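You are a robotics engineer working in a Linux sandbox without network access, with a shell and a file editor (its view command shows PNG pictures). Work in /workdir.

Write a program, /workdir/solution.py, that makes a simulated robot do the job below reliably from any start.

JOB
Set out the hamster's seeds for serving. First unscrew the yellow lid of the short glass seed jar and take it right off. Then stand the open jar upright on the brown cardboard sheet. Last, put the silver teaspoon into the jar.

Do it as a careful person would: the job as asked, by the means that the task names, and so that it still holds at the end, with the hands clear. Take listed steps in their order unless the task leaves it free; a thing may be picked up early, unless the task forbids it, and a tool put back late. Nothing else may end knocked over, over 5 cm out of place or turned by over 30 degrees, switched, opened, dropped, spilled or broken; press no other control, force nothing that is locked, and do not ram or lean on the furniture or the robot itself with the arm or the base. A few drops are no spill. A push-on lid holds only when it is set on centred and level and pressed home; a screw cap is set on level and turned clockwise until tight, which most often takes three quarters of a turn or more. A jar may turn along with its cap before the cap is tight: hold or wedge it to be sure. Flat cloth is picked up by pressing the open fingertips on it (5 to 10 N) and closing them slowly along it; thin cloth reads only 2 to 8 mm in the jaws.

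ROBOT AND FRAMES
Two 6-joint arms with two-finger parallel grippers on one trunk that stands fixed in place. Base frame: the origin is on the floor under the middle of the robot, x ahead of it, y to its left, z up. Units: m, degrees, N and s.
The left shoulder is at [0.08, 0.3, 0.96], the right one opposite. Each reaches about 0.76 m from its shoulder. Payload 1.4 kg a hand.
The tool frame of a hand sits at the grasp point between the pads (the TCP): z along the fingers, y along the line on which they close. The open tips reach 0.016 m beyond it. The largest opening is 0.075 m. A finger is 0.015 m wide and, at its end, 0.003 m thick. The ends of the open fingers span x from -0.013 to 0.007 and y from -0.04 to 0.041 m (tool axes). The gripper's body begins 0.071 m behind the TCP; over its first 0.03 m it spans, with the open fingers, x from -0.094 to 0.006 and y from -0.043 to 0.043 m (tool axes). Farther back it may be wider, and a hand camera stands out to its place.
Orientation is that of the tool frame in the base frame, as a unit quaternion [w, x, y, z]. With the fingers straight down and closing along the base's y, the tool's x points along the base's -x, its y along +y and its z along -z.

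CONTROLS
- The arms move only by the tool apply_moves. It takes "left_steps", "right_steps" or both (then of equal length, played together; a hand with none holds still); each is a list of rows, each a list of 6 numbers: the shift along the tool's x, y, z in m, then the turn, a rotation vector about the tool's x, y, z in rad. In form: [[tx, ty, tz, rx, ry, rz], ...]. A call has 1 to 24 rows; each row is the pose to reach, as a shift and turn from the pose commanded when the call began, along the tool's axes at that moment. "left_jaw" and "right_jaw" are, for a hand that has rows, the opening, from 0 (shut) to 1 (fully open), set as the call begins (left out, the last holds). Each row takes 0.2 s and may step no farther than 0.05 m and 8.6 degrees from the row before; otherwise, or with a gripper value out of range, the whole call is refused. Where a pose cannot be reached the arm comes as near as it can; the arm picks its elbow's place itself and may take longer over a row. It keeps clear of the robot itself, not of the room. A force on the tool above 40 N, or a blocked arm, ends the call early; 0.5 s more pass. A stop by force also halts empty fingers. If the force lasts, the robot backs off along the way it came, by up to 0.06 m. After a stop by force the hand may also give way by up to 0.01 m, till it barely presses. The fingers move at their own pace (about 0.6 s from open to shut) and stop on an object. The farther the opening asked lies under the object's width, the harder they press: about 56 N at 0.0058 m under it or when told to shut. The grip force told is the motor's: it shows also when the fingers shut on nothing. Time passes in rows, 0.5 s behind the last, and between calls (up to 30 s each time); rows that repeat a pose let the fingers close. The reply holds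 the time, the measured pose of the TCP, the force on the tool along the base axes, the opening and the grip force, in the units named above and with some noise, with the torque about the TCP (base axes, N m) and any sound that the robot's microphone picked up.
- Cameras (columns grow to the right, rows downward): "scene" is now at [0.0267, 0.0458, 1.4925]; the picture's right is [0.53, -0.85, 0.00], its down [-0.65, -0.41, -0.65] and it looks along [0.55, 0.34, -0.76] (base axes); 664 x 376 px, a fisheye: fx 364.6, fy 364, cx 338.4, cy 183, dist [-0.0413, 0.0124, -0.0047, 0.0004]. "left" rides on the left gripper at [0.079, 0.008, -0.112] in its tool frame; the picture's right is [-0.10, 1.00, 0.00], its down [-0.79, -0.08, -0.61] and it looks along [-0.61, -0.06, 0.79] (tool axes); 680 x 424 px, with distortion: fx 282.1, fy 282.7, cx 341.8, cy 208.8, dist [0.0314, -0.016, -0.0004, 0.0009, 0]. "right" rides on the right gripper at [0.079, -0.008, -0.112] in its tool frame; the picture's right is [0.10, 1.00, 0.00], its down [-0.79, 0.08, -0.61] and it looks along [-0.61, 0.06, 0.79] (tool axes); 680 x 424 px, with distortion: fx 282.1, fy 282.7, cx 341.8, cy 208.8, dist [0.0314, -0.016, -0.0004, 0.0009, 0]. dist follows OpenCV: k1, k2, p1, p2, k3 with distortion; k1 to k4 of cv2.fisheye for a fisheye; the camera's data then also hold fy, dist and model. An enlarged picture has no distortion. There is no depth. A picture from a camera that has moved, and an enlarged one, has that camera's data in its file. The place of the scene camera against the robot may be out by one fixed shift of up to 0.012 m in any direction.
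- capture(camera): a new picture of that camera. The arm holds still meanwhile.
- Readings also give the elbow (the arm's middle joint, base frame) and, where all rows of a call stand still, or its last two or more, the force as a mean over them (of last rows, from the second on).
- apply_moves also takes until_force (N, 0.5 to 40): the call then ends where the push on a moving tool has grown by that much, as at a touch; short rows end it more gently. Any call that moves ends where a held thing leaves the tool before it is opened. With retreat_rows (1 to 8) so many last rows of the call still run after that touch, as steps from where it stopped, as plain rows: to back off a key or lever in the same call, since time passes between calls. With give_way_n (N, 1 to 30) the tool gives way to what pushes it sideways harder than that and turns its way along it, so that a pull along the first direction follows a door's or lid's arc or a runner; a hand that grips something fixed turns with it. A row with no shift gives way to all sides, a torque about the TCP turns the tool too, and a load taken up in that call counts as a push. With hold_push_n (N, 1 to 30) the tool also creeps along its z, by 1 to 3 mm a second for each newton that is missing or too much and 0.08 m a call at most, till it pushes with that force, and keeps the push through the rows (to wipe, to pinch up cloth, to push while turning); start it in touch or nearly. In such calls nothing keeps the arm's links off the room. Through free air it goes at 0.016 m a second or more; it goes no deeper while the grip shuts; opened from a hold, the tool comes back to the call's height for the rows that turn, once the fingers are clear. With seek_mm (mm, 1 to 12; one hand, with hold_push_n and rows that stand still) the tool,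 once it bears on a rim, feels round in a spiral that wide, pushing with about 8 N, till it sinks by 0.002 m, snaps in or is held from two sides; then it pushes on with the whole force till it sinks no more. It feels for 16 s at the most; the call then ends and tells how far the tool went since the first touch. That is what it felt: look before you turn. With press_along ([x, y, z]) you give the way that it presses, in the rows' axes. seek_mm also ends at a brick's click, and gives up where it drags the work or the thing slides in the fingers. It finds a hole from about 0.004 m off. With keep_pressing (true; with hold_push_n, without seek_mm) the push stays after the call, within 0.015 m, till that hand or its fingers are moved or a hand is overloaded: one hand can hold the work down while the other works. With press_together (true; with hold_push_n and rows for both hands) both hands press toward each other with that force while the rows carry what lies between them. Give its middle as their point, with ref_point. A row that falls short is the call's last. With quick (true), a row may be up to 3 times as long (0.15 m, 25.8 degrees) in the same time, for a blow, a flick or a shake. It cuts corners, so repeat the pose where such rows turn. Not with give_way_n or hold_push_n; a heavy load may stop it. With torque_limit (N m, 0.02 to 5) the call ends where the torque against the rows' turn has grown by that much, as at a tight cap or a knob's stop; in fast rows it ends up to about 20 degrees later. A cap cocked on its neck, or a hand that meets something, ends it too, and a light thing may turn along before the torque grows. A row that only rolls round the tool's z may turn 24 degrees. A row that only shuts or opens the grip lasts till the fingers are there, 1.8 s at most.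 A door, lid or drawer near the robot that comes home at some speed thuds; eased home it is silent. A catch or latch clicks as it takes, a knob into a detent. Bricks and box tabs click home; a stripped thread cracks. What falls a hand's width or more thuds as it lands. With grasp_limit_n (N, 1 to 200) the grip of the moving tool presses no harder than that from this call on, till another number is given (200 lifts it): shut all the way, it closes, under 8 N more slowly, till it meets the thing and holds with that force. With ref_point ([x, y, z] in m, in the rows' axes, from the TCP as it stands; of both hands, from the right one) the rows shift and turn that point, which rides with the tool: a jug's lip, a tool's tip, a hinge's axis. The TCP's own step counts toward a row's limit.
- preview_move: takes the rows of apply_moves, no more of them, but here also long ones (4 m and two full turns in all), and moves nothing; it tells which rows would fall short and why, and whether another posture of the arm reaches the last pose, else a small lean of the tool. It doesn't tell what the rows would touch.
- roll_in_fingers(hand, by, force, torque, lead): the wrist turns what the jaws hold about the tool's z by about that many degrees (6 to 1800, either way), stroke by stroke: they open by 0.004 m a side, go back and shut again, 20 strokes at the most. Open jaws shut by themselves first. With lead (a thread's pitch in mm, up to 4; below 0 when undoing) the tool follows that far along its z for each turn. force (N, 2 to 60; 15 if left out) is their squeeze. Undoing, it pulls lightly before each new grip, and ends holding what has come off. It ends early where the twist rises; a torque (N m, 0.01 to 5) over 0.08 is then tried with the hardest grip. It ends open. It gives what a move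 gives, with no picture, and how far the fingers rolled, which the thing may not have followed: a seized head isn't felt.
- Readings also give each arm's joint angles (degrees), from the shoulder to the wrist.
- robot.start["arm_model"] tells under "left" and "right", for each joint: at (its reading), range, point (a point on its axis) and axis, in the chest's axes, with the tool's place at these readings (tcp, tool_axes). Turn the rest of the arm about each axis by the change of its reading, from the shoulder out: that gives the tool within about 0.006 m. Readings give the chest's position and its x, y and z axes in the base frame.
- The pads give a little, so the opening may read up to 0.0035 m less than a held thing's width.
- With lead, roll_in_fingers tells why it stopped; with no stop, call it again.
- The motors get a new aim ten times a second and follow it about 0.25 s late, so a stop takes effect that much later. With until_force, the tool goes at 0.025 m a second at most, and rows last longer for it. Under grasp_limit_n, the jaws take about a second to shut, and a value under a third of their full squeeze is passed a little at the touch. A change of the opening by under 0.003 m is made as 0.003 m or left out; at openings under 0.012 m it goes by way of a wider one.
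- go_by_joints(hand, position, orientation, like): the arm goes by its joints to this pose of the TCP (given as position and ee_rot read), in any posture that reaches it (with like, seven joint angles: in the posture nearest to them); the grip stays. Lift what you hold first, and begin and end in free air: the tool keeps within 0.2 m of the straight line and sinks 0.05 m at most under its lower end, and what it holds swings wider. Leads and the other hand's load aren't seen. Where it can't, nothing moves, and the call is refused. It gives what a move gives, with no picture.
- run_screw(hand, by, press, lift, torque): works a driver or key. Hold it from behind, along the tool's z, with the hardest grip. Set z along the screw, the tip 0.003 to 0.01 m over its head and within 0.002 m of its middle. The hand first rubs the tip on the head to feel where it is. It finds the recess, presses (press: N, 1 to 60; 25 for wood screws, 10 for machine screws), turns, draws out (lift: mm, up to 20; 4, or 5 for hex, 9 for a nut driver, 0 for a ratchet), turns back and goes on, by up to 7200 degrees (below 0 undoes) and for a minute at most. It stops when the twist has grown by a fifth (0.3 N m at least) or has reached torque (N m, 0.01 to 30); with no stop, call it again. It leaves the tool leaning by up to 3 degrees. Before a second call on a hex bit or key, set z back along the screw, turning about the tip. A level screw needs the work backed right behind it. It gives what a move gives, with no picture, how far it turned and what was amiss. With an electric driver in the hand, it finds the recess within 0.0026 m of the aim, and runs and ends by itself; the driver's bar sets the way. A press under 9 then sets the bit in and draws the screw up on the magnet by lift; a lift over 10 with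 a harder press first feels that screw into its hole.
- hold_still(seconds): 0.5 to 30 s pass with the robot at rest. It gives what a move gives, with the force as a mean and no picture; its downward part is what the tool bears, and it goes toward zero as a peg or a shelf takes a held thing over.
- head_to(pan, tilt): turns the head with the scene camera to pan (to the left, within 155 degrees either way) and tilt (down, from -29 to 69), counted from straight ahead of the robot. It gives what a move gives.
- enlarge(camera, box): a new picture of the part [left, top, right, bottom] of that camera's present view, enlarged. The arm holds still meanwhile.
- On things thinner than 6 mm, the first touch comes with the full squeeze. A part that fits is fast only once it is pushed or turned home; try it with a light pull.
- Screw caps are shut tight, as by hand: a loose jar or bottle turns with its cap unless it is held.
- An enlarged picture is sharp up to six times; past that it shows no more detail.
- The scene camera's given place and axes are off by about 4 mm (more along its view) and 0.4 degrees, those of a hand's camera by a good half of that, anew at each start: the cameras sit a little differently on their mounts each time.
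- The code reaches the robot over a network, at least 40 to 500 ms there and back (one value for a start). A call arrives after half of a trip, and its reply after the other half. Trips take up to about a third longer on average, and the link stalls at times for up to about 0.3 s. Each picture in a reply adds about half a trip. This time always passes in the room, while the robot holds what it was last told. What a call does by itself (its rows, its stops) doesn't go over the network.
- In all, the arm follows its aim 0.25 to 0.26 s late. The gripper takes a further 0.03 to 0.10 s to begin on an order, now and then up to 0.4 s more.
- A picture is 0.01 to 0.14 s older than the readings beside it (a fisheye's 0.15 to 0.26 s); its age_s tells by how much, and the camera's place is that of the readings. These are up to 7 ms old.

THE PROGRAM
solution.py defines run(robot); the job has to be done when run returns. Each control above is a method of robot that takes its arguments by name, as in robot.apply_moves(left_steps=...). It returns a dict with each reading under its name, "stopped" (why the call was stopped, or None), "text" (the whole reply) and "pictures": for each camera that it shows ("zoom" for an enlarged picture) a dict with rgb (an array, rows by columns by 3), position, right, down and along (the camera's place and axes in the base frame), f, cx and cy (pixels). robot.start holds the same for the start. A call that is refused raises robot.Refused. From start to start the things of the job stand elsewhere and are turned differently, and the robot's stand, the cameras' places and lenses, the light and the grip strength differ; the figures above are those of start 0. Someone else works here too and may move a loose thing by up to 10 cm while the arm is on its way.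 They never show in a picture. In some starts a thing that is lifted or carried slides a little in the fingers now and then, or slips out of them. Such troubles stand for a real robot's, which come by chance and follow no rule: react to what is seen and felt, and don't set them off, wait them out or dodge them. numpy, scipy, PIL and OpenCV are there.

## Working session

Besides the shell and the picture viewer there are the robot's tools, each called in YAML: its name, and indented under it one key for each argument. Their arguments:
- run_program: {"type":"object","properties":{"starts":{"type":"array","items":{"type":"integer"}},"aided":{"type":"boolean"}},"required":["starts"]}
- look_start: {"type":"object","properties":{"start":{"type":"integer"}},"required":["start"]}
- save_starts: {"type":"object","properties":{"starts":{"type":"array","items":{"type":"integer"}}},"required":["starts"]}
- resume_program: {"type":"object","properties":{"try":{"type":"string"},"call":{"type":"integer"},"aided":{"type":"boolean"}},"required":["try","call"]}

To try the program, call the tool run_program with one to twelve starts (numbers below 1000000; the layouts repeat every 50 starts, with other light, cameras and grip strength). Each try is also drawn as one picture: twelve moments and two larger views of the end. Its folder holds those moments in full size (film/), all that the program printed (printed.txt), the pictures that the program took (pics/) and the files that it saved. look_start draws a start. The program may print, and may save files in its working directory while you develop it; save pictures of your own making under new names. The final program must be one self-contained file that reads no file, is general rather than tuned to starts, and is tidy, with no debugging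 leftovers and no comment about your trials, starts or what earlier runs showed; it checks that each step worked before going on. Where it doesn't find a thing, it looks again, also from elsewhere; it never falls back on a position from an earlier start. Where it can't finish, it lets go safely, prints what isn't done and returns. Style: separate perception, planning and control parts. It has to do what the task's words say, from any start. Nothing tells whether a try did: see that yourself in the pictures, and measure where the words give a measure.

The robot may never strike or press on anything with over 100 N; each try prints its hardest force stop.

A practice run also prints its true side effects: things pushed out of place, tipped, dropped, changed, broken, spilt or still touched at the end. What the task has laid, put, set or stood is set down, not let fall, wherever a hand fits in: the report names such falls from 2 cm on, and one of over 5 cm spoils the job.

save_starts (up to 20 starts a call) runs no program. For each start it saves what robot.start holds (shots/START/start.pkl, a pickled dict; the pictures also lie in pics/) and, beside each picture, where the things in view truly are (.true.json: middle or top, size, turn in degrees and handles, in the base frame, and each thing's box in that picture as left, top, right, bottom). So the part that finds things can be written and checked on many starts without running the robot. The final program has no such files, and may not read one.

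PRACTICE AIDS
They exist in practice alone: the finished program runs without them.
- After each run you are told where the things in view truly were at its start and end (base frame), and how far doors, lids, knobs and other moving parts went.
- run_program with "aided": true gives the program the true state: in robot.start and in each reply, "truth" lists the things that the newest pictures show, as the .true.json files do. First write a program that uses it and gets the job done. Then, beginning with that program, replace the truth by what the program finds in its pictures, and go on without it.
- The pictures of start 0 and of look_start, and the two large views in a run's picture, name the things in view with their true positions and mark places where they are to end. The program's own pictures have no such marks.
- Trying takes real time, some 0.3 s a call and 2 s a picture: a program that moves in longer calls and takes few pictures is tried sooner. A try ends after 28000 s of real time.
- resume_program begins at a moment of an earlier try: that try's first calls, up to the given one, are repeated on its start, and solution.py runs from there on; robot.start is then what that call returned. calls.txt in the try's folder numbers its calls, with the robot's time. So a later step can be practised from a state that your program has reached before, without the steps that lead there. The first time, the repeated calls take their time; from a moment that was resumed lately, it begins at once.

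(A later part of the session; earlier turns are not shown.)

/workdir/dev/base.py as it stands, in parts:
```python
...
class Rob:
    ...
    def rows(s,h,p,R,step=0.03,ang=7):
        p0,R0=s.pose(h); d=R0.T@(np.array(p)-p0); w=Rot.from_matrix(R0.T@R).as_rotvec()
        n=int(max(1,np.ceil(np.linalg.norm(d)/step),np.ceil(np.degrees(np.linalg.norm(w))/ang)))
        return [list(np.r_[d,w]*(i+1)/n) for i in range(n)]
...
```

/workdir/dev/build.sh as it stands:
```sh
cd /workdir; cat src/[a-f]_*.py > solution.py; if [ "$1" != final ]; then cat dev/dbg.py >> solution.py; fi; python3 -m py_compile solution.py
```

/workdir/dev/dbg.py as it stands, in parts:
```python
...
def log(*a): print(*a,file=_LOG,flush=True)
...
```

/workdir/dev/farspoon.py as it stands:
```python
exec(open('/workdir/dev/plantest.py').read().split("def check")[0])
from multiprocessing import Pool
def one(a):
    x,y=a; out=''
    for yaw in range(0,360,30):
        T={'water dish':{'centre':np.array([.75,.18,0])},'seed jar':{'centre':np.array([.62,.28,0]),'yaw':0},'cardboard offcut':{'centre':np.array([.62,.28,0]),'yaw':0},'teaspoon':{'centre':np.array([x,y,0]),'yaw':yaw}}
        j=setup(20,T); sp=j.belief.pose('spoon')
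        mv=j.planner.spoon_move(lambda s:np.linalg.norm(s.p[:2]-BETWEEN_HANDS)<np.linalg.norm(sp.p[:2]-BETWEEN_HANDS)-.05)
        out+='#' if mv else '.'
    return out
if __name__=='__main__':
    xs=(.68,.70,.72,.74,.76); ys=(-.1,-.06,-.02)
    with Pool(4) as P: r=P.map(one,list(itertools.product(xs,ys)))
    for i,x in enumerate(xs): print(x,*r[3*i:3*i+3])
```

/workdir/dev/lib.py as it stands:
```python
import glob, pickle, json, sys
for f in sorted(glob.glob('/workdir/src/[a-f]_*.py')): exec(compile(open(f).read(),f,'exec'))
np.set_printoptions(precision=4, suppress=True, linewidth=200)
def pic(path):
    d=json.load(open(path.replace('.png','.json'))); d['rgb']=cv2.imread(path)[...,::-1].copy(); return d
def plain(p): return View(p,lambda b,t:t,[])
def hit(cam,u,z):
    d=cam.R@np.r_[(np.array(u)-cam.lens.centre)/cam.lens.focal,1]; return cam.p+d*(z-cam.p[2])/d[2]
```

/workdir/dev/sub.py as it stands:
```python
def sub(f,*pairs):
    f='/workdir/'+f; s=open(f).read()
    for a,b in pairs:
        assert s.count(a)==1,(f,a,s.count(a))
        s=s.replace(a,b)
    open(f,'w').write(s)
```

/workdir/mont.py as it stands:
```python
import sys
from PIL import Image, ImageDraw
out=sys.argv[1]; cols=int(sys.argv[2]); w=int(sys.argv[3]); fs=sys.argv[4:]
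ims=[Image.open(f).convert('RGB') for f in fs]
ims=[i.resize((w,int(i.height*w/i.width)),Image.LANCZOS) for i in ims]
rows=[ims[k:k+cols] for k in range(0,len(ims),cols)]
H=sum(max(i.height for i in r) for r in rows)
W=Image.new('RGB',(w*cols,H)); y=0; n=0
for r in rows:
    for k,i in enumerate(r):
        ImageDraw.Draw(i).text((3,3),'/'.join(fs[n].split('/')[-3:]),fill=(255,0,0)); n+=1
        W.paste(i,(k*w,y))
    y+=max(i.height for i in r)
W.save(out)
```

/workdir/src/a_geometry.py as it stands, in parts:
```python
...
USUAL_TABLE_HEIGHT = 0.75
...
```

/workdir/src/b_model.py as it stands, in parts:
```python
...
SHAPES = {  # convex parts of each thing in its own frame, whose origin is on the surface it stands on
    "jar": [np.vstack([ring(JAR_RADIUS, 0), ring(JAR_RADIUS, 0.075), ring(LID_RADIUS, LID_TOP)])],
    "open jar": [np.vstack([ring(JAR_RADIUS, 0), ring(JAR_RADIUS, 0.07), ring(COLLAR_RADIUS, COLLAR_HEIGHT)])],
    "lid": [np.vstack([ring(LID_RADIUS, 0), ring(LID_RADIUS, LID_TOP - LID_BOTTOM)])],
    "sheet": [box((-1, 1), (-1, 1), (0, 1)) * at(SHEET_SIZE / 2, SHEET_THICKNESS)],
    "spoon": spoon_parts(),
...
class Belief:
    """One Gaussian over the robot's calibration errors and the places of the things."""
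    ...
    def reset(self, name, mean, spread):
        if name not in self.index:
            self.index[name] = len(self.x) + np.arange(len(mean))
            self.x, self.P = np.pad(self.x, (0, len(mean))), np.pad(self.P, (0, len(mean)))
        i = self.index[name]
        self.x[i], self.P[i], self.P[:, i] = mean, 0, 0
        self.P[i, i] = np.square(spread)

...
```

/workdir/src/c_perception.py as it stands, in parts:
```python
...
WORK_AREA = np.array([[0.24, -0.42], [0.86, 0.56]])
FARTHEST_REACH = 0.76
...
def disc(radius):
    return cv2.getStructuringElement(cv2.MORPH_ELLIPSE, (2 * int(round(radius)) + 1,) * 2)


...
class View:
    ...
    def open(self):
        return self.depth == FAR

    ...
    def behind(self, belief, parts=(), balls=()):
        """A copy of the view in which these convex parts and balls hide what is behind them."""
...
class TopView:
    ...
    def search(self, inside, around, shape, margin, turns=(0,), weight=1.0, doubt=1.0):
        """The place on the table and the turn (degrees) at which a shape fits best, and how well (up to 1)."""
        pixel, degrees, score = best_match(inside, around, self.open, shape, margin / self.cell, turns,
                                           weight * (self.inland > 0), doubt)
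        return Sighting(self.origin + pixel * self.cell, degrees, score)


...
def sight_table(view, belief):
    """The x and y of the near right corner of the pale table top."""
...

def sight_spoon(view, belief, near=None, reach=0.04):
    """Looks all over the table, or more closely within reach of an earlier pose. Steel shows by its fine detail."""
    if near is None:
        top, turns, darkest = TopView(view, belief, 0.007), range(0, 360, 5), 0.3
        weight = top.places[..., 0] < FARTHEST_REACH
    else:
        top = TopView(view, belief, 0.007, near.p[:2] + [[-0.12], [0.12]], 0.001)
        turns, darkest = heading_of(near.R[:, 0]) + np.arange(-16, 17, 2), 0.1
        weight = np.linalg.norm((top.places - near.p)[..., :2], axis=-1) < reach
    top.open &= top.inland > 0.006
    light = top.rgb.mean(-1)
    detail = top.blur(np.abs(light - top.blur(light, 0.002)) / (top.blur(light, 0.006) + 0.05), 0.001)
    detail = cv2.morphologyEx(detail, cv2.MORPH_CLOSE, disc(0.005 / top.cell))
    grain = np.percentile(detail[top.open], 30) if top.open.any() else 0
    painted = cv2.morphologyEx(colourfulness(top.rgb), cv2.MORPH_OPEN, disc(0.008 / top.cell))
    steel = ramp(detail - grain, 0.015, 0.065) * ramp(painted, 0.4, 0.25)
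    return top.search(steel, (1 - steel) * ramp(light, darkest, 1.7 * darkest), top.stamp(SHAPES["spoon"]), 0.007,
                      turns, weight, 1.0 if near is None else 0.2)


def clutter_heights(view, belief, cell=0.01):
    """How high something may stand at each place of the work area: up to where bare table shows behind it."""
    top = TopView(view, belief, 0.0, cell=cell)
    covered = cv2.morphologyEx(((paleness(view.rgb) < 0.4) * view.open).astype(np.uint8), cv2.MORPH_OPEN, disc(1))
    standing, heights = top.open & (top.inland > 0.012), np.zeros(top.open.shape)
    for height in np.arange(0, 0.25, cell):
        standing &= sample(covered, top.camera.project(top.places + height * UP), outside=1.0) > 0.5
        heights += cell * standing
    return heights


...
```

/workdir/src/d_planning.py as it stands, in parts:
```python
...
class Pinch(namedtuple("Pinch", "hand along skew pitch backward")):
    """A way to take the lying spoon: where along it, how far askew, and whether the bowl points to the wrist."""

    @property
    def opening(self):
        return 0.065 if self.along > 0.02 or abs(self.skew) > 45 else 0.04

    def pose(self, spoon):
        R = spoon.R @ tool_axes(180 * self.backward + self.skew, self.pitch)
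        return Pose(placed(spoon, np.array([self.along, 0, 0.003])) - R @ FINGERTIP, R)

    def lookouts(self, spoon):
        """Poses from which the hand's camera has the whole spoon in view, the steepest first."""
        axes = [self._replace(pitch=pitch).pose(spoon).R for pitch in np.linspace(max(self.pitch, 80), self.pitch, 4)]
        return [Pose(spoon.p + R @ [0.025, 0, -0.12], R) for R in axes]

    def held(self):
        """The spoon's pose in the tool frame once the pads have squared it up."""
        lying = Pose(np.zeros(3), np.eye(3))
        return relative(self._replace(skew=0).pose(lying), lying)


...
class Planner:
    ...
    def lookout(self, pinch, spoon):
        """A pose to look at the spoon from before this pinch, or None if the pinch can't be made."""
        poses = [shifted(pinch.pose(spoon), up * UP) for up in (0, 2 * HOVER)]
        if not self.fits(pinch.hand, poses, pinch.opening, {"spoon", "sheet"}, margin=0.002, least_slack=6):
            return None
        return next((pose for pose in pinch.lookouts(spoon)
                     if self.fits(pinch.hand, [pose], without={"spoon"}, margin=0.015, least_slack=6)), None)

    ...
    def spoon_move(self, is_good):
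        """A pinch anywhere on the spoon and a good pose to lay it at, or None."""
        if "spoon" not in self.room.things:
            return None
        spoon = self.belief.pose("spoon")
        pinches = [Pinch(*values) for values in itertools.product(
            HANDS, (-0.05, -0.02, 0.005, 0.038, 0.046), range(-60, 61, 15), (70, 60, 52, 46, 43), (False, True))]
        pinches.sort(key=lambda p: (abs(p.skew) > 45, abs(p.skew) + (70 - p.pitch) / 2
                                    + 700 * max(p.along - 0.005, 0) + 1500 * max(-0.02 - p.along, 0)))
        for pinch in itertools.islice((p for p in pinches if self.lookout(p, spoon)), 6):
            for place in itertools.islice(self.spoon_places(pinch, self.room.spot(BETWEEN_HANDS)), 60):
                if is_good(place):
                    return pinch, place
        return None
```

```bash
cd /workdir && grep -n -E "^(note spoon|spoon#|!!|== (take|insert))" runs/041_start228/log.txt | cut -c1-150 | head -40; grep -n -E "^(note spoon|!!|== (take|insert))" runs/040_start224/log.txt | cut -c1-150 | head -20
```

```text
9:note spoon [400 62] y240 score 0.86 err[-9 1] y-124
10:spoon#6 scene score 0.95 spoon[396 58] err[-13 -3] y238 moved[-4 -4] 
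24:== take_spoon ('left', np.float64(-0.05), -60, 46, True)
27:spoon#21 left score 0.89 spoon[405 63] err[-4 2] y240 moved[1 1] hand[-0 -1 -0]
30:spoon#24 left score 0.45 spoon[405 63] err[-4 2] y240 moved[0 0] hand[0 0 0]
38:!! take_spoon the left hand missed the spoon
39:!! move_spoon the left hand missed the spoon
51:note spoon [646 206] y305 score 0.36 err[339 46] y20
52:note spoon [450 12] y5 score 0.30 err[143 -148] y20
53:note spoon [464 522] y15 score 0.53 err[157 362] y20
54:spoon#39 scene score 0.83 spoon[465 524] err[158 364] y13 moved[1 2] 
56:== take_spoon ('left', np.float64(0.046), -60, 46, False)
59:spoon#42 left score 0.06 spoon[465 524] err[158 364] y13 moved[0 0] hand[0 0 0]
60:!! take_spoon the spoon is not where it was
61:!! move_spoon the spoon is not where it was
70:note spoon [646 204] y305 score 0.37 err[339 44] y20
71:note spoon [446 12] y5 score 0.30 err[139 -148] y20
72:note spoon [466 528] y15 score 0.53 err[159 368] y20
73:spoon#49 scene score 0.81 spoon[465 529] err[158 369] y13 moved[-1 1] 
75:== take_spoon ('left', np.float64(-0.05), -30, 46, False)
78:spoon#52 left score 0.04 spoon[465 529] err[158 369] y13 moved[0 0] hand[0 0 0]
79:!! take_spoon the spoon is not where it was
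80:!! move_spoon the spoon is not where it was
89:note spoon [646 206] y305 score 0.37 err[339 46] y20
90:note spoon [454 14] y5 score 0.30 err[147 -146] y20
91:note spoon [466 530] y15 score 0.54 err[159 370] y20
92:spoon#59 scene score 0.81 spoon[465 531] err[158 371] y15 moved[-1 1] 
100:== take_spoon ('left', np.float64(-0.02), -60, 46, False)
103:spoon#68 left score 0.05 spoon[465 532] err[158 372] y15 moved[0 0] hand[0 0 0]
104:!! take_spoon the spoon is not where it was
105:!! move_spoon the spoon is not where it was
114:note spoon [648 160] y60 score 0.38 err[341 -0] y20
115:note spoon [454 12] y5 score 0.30 err[147 -148] y20
116:note spoon [468 530] y15 score 0.60 err[161 370] y20
117:spoon#75 scene score 0.84 spoon[468 531] err[161 371] y13 moved[-0 1] 
124:== insert_spoon ('left', np.float64(-0.033), 0, 50, False)
125:== take_spoon ('left', np.float64(-0.033), 0, 50, False)
128:spoon#85 left score 0.00 spoon[468 531] err[161 371] y13 moved[0 0] hand[0 0 0]
129:!! take_spoon the spoon is not where it was
130:!! insert_spoon the spoon is not where it was
9:note spoon [600 12] y5 score 0.96 err[-1 2] y5
24:== take_spoon ('left', np.float64(-0.05), -60, 46, False)
55:note spoon [493 -5] y-56 score 1.00 err[-19 -5] y-54
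64:note spoon [504 -4] y305 score 0.97 err[-8 -4] y-54
67:== take_spoon ('left', np.float64(0.046), 60, 46, False)
95:note spoon [523 33] y-0 score 1.00 err[-11 -6] y-3
105:note spoon [528 36] y0 score 0.95 err[-6 -3] y-3
108:== take_spoon ('left', np.float64(-0.05), -30, 46, False)
137:note spoon [488 -3] y-55 score 1.00 err[-18 -20] y-46
146:note spoon [498 14] y315 score 0.96 err[-8 -3] y-46
149:== take_spoon ('left', np.float64(-0.02), 60, 46, False)
178:note spoon [522 33] y0 score 1.00 err[-14 15] y-13
188:note spoon [528 16] y345 score 0.93 err[-8 -2] y-13
190:== insert_spoon ('left', np.float64(-0.033), 0, 50, False)
191:== take_spoon ('left', np.float64(-0.033), 0, 50, False)
```

View /workdir/runs/041_start228/film.png

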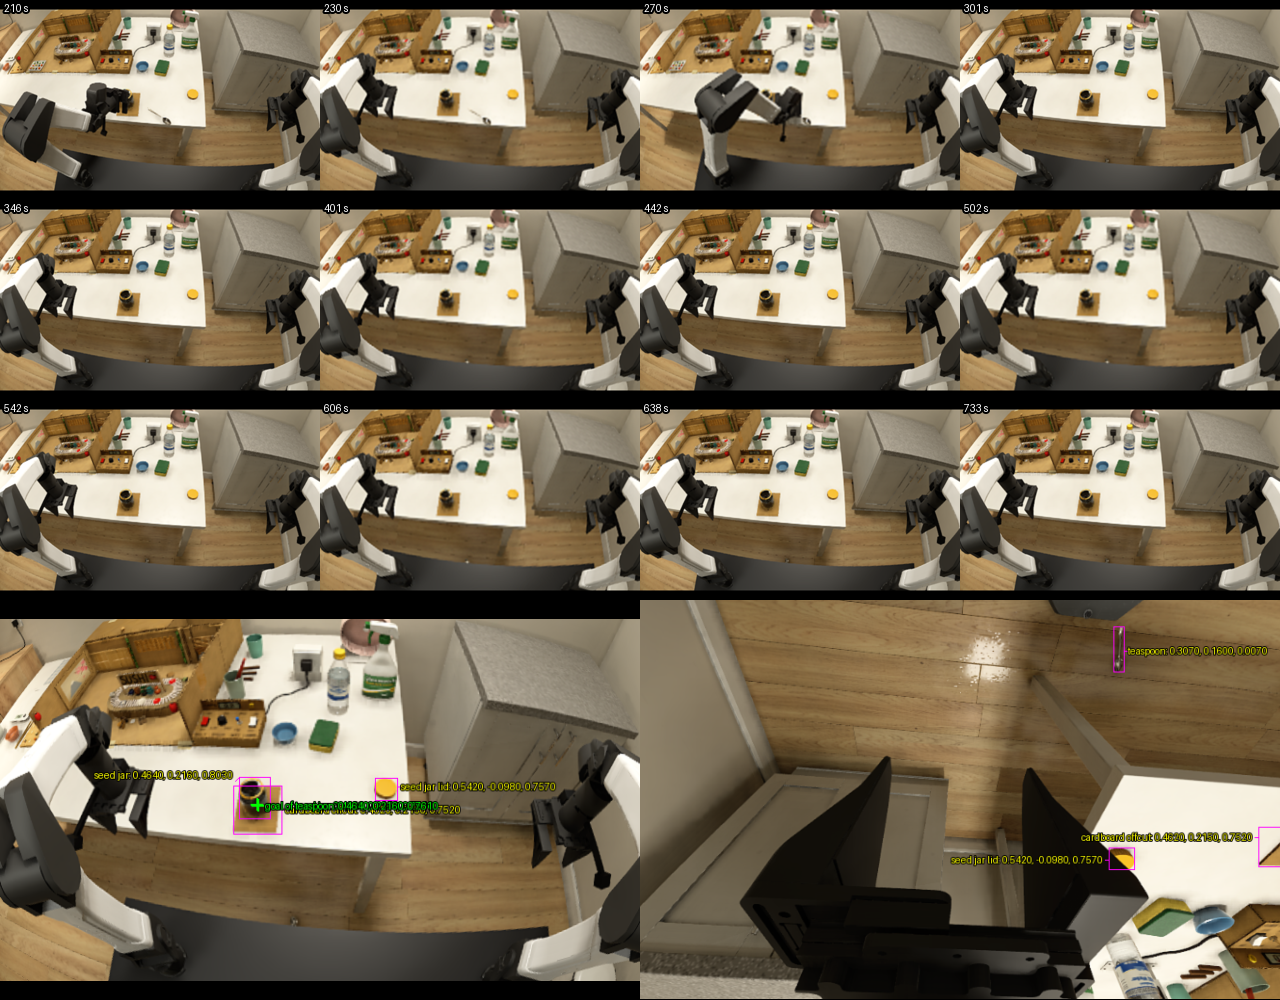

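```bash
cd /workdir && sed -n 24,38p runs/041_start228/log.txt | cut -c1-190; ls runs/041_start228/v03*; python3 mont.py /tmp/m.png 2 520 runs/041_start228/v024_left.jpg runs/041_start228/v039_scene.jpg
```

```text
== take_spoon ('left', np.float64(-0.05), -60, 46, True)
 #19 257s L=2 L_jaw=1.0 gl=200.0 p[267 416 949] d[-5 2 2] h1 F[2 1 0] T0.03 w75.0 spoon[409 61 757]y-124t0  
 #20 261s L=18 p[354 61 867] d[-2 5 -0] h-2 F[-4 3 0] T-0.05 w75.0 spoon[409 61 757]y-124t0  
spoon#21 left score 0.89 spoon[405 63] err[-4 2] y240 moved[1 1] hand[-0 -1 -0]
 #22 263s L=2 L_jaw=0.87 gl=200.0 p[354 59 867] d[-2 3 -0] h-2 F[-3 2 0] T0.05 w65.0 spoon[409 61 757]y-124t0  
 #23 265s L=8 p[418 104 786] d[-3 4 -1] h0 F[0 -1 1] T0.03 w65.0 spoon[409 61 757]y-124t0  
spoon#24 left score 0.45 spoon[405 63] err[-4 2] y240 moved[0 0] hand[0 0 0]
 #25 267s L=2 p[419 106 786] d[-3 4 -1] h0 F[-1 0 -1] T0.05 w65.0 spoon[409 61 757]y-124t0  
 #26 269s L=5 p[420 106 775] d[-3 4 -1] h0 F[0 -2 2] T0.05 w65.0 spoon[409 61 757]y-124t0  
 #27 270s L=4 p[419 106 767] d[-3 4 -1] h-0 F[-1 1 4] T-0.07 w65.0 spoon[409 61 757]y-124t0  
 #28 272s L=3 p[420 106 766] d[-3 4 -1] h-0 F[-4 2 8] T-0.22 w64.8 spoon[409 61 757]y-124t0  
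 #29 273s L=3 p[420 106 766] d[-3 4 -1] h-0 F[-9 6 11] T-0.24 w64.6 spoon[409 61 757]y-124t0  
-> lower True
 #30 278s L=2 L_jaw=0.0 gl=20.0 p[426 102 766] d[-3 4 -1] h1 F[-5 2 6] T0.05 w0.0 spoon[306 163 7]y20t6  ['heard: thud']
!! take_spoon the left hand missed the spoon
runs/041_start228/v035_scene.jpg
runs/041_start228/v036_scene.jpg
runs/041_start228/v039_scene.jpg
```

View /tmp/m.png

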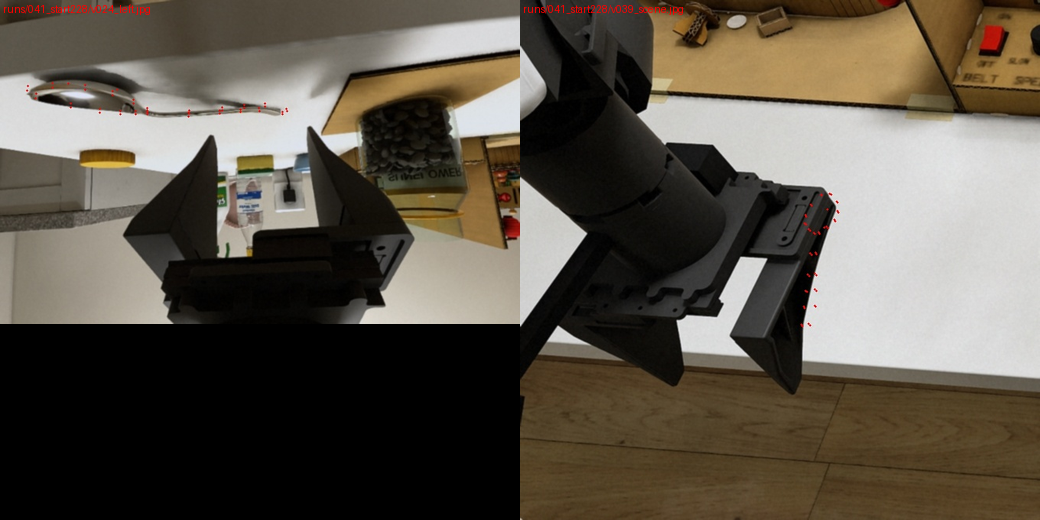

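```bash
cd /workdir && python3 - <<'EOF'
exec(open('dev/sub.py').read())
sub('src/d_planning.py',('''HANDS, (-0.05, -0.02, 0.005, 0.038, 0.046), range''','''HANDS, (-0.038, -0.02, 0.005, 0.038, 0.046), range'''),
('''        pinches.sort(key=lambda p: (abs(p.skew) > 45, abs(p.skew) + (70 - p.pitch) / 2
                                    + 700 * max(p.along - 0.005, 0) + 1500 * max(-0.02 - p.along, 0)))
        for pinch in itertools.islice((p for p in pinches if self.lookout(p, spoon)), 6):
''','''        pinches.sort(key=lambda p: (p.is_risky, abs(p.skew) + (70 - p.pitch) / 2
                                    + 700 * max(p.along - 0.005, 0) + 2000 * max(-0.02 - p.along, 0)))
        possible = list(itertools.islice((p for p in pinches if self.lookout(p, spoon)), 6))
        for pinch in [p for p in possible if not p.is_risky] or possible:
'''),
('''    @property
    def opening(self):
        return 0.065 if self.along > 0.02 or abs(self.skew) > 45 else 0.04
''','''    @property
    def is_risky(self):
        """So far askew, the closing jaws may flick the spoon away."""
        return abs(self.skew) > 45

    @property
    def opening(self):
        return 0.065 if self.along > 0.02 or self.is_risky else 0.04
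'''))
sub('src/c_perception.py',('''        weight = top.places[..., 0] < FARTHEST_REACH
''','''        weight = top.places[..., 0] < FARTHEST_REACH
        black = cv2.morphologyEx((top.rgb.max(-1) < darkest).astype(np.uint8), cv2.MORPH_OPEN, disc(0.016 / top.cell))
        top.open &= cv2.dilate(black, disc(0.006 / top.cell)) == 0  # the edges of the grippers are full of detail too
'''))
EOF
sh dev/build.sh; awk 'length>120{print FILENAME": "FNR}' src/*.py; python3 dev/farspoon.py; cat dev/jarscore.py | head -30; grep -n "^15[5-8] " runs/041_start228/calls.txt; wc -l runs/041_start228/calls.txt
```

```text
0.68 ############ ############ ############
0.7 ############ ####.#####.# ####.#####.#
0.72 ####.#####.# ###..####..# ##....###...
0.74 ###..####..# ##....###... ............
0.76 ......##.... ............ ............
exec(open('/workdir/dev/lib.py').read())
import os,re
rows=[]
for d in sorted(glob.glob('/workdir/runs/0[123]*_start*')):
    sc=sorted(glob.glob(d+'/pics/00[1-9]_scene.png')); zs=sorted(glob.glob(d+'/pics/00[1-9]_zoom.png'))
    if not sc or not zs or not os.path.exists(d+'/log.txt'): continue
    m=re.search(r'jar\[(\d+) (-?\d+) 79\d\]',open(d+'/log.txt').read(600))
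    if not m: continue
    true=np.array([int(m[1]),int(m[2])])/1000
    b=Belief(); b.reset('table',[*WORK_AREA[0],USUAL_TABLE_HEIGHT,0],np.zeros(4))
    c=sight_table(plain(pic(sc[0])),b); b.reset('table',[*c,USUAL_TABLE_HEIGHT,0],np.zeros(4))
    v=plain(pic(zs[0]))
    s=sight_shut_jar(v,b); o=sight_open_jar(v,b)
    top=TopView(v,b,0.092); dist=np.linalg.norm(top.places[...,:2]-s.xy,axis=-1)
    far=np.linalg.norm(top.places[...,:2]-true,axis=-1)>0.04
    ins=dist<0.024; ar=(dist>0.036)&(dist<0.044)
    w=seeds_beneath(v,top,0.092)
    f=top.search(yellowness(top.rgb), ramp(colourfulness(top.rgb), 0.45, 0.3), top.stamp(SHAPES["lid"]), 0.008, weight=w*far)
    rgb=top.rgb[ins]
    rows.append((s.score,os.path.basename(d),np.round((s.xy-true)*1000),o.score,f.score,yellowness(rgb).mean(),ramp(colourfulness(top.rgb[ar]),.45,.3).mean(),w[dist<0.003].mean(),np.percentile(warmth(rgb),[10,50,90]),np.median(rgb,0)))
rows.sort(key=lambda r:r[0])
print(len(rows))
for r in rows[:22]: print(f'{r[0]:.2f} {r[1]} {r[2]} open{r[3]:.2f} false{r[4]:.2f} yel{r[5]:.2f} ar{r[6]:.2f} w{r[7]:.2f} warm{np.round(r[8],2)} rgb{np.round(r[9],2)}')
print('false',np.round(sorted([r[4] for r in rows])[-8:],2))
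print('open',np.round(sorted([r[3]-r[0] for r in rows])[-8:],2))
155:155 286.4 s apply_moves
156:156 286.6 s capture
157:157 286.8 s enlarge
158:158 288.3 s enlarge
386 runs/041_start228/calls.txt
```

```bash
cd /workdir && cat > dev/spoonscore.py <<'EOF'
exec(open('/workdir/dev/lib.py').read())
import os,re,inspect
from multiprocessing import Pool
src=open('/workdir/bak/src_038/c_perception.py').read(); a=src.index('def sight_spoon(view'); exec(src[a:src.index('def clutter_heights')].replace('def sight_spoon(','def old_spoon('))
def one(d):
    sc=sorted(glob.glob(d+'/pics/00[1-9]_scene.png')); zs=sorted(glob.glob(d+'/pics/00[1-9]_zoom.png'))
    if not sc or not zs or not os.path.exists(d+'/log.txt'): return
    t=open(d+'/log.txt').read(3000)
    m=re.search(r'note spoon \[(\d+) (-?\d+)\] y\S+ score (\S+) err\[(-?\d+) (-?\d+)\]',t); j=re.search(r'note jar \[(\d+) (-?\d+)\]',t)
    if not m or not j: return
    true=np.array([int(m[1])-int(m[4]),int(m[2])-int(m[5])])/1000
    b=Belief(); b.reset('table',[*WORK_AREA[0],USUAL_TABLE_HEIGHT,0],np.zeros(4))
    c=sight_table(plain(pic(sc[0])),b); b.reset('table',[*c,USUAL_TABLE_HEIGHT,0],np.zeros(4))
    v=plain(pic(zs[0])); v=v.behind(b,[SHAPES['jar'][0]+[int(j[1])/1000,int(j[2])/1000,.75]])
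    o,n=old_spoon(v,b),sight_spoon(v,b)
    return os.path.basename(d),o.score,n.score,np.linalg.norm(o.xy-true),np.linalg.norm(n.xy-true)
if __name__=='__main__':
    with Pool(2) as P: rows=[r for r in P.map(one,sorted(glob.glob('/workdir/runs/03[2-7]_start*'))) if r]
    print(len(rows)); rows.sort(key=lambda r:r[2]-r[1])
    for r in rows[:5]+sorted(rows,key=lambda r:r[2])[:5]+sorted(rows,key=lambda r:-r[4])[:3]: print(r[0],*np.round(r[1:],3))
    b=Belief(); b.reset('table',[.37,-.15,.75,0],np.zeros(4))
    for f in sorted(glob.glob('/workdir/runs/041_start228/pics/*zoom.png'))[4:10]:
        v=plain(pic(f)); o,n=old_spoon(v,b),sight_spoon(v,b); print(f[-14:],np.round(o.xy,2),round(o.score,2),np.round(n.xy,2),round(n.score,2))
EOF
python3 dev/spoonscore.py 2>&1 | tail -24
```

```text
57
034_start172 0.939 0.939 0.004 0.004
037_start227 0.979 0.979 0.017 0.017
034_start177 0.984 0.984 0.013 0.013
036_start218 0.906 0.906 0.016 0.016
037_start226 0.899 0.899 0.006 0.006
036_start223 0.716 0.716 0.011 0.011
034_start173 0.734 0.734 0.014 0.014
037_start220 0.742 0.742 0.004 0.004
036_start220 0.742 0.742 0.004 0.004
035_start207 0.751 0.751 0.011 0.011
032_start158 0.961 0.961 0.021 0.021
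032_start156 0.952 0.952 0.019 0.019
035_start205 0.863 0.863 0.019 0.019
s/191_zoom.png [0.51 0.2 ] 0.41 [0.65 0.14] 0.4
s/192_zoom.png [0.76 0.03] 0.32 [0.52 0.02] 0.18
s/193_zoom.png [0.73 0.1 ] 0.46 [0.46 0.52] 0.41
s/194_zoom.png [0.54 0.56] 0.45 [0.46 0.53] 0.61
s/200_zoom.png [0.51 0.2 ] 0.41 [0.63 0.2 ] 0.36
s/201_zoom.png [0.52 0.2 ] 0.4 [0.64 0.15] 0.4
```

```bash
cd /workdir && python3 - <<'EOF'
exec(open('dev/sub.py').read())
sub('src/c_perception.py',('''        black = cv2.morphologyEx((top.rgb.max(-1) < darkest).astype(np.uint8), cv2.MORPH_OPEN, disc(0.016 / top.cell))
        top.open &= cv2.dilate(black, disc(0.006 / top.cell)) == 0  # the edges of the grippers are full of detail too
''','''        black = top.rgb.max(-1) < 0.35
        grippers = ndimage.binary_dilation(~top.open & black, iterations=int(0.02 / top.cell), mask=black)
        top.open &= ~ndimage.binary_dilation(grippers, disc(0.006 / top.cell))  # their edges are full of detail too
'''))
EOF
sh dev/build.sh; awk 'length>120{print FILENAME": "FNR}' src/*.py; python3 dev/spoonscore.py 2>&1 | head -12; echo "Job.IDLE_ROUNDS=2" >> solution.py
```

```text
57
035_start207 0.751 0.666 0.011 0.012
037_start220 0.742 0.724 0.004 0.004
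036_start220 0.742 0.725 0.004 0.004
037_start227 0.979 0.979 0.017 0.017
034_start177 0.984 0.984 0.013 0.013
035_start207 0.751 0.666 0.011 0.012
036_start223 0.716 0.716 0.011 0.011
037_start220 0.742 0.724 0.004 0.004
036_start220 0.742 0.725 0.004 0.004
034_start173 0.734 0.734 0.014 0.014
032_start158 0.961 0.961 0.021 0.021
```

resume_program:
  try: "041_start228"
  call: 155
  aided: true

```text
start 228: the program ran to its end; ended at 373 s after 36 calls; force stops 0; side effects: teaspoon on the floor; teaspoon was dropped, not set down; picture: runs/042_start228/film.png
truly, at the start (base frame, m): seed jar middle [0.429, -0.106, 0.799], turned 104.0 degrees; cardboard offcut middle [0.462, 0.215, 0.752], turned 4.0 degrees; teaspoon middle [0.409, 0.061, 0.757], turned -124.0 degrees; seed jar lid middle [0.429, -0.106, 0.844], turned 104.0 degrees; lantern switch middle [0.712, 0.27, 0.798], turned to -11.0 degrees (shut -11.0, open 11.0); speed dial middle [0.712, 0.363, 0.802], turned to 0.0 degrees (shut -120.0, open 120.0); water dish middle [0.7, 0.18, 0.765], turned -90.0 degrees; belt switch middle [0.712, 0.418, 0.798], turned to -11.0 degrees (shut -11.0, open 11.0); sponge middle [0.7, 0.07, 0.766]
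truly, at the end (base frame, m): seed jar middle [0.464, 0.216, 0.803], turned 143.0 degrees; cardboard offcut middle [0.462, 0.215, 0.752], turned 4.0 degrees; teaspoon middle [0.307, 0.16, 0.007], turned 20.0 degrees; seed jar lid middle [0.542, -0.098, 0.757], turned 65.0 degrees
truly, parts that move: lantern switch turns from -11 (shut) to 11 (open) degrees: -11 at the start, -11 to -11 on the way, -11 at the end; speed dial turns from -120 (shut) to 120 (open) degrees: 0 at the start, 0 to 0 on the way, 0 at the end; belt switch turns from -11 (shut) to 11 (open) degrees: -11 at the start, -11 to -11 on the way, -11 at the end; direction lever turns from -24 (shut) to 24 (open) degrees: -24 at the start, -24 to -24 on the way, -24 at the end; lap reset button slides from 0 (shut) to 2 (open) mm: -0 at the start, -0 to -0 on the way, -0 at the end
Starting over, as the spoon is not to be seen.
Starting over, as the spoon is not to be seen.
Not finished: the spoon is not in the jar.
```

```bash
cd /workdir && sh dev/build.sh && cp -r src bak/src_043
```

```text
(no output)
```

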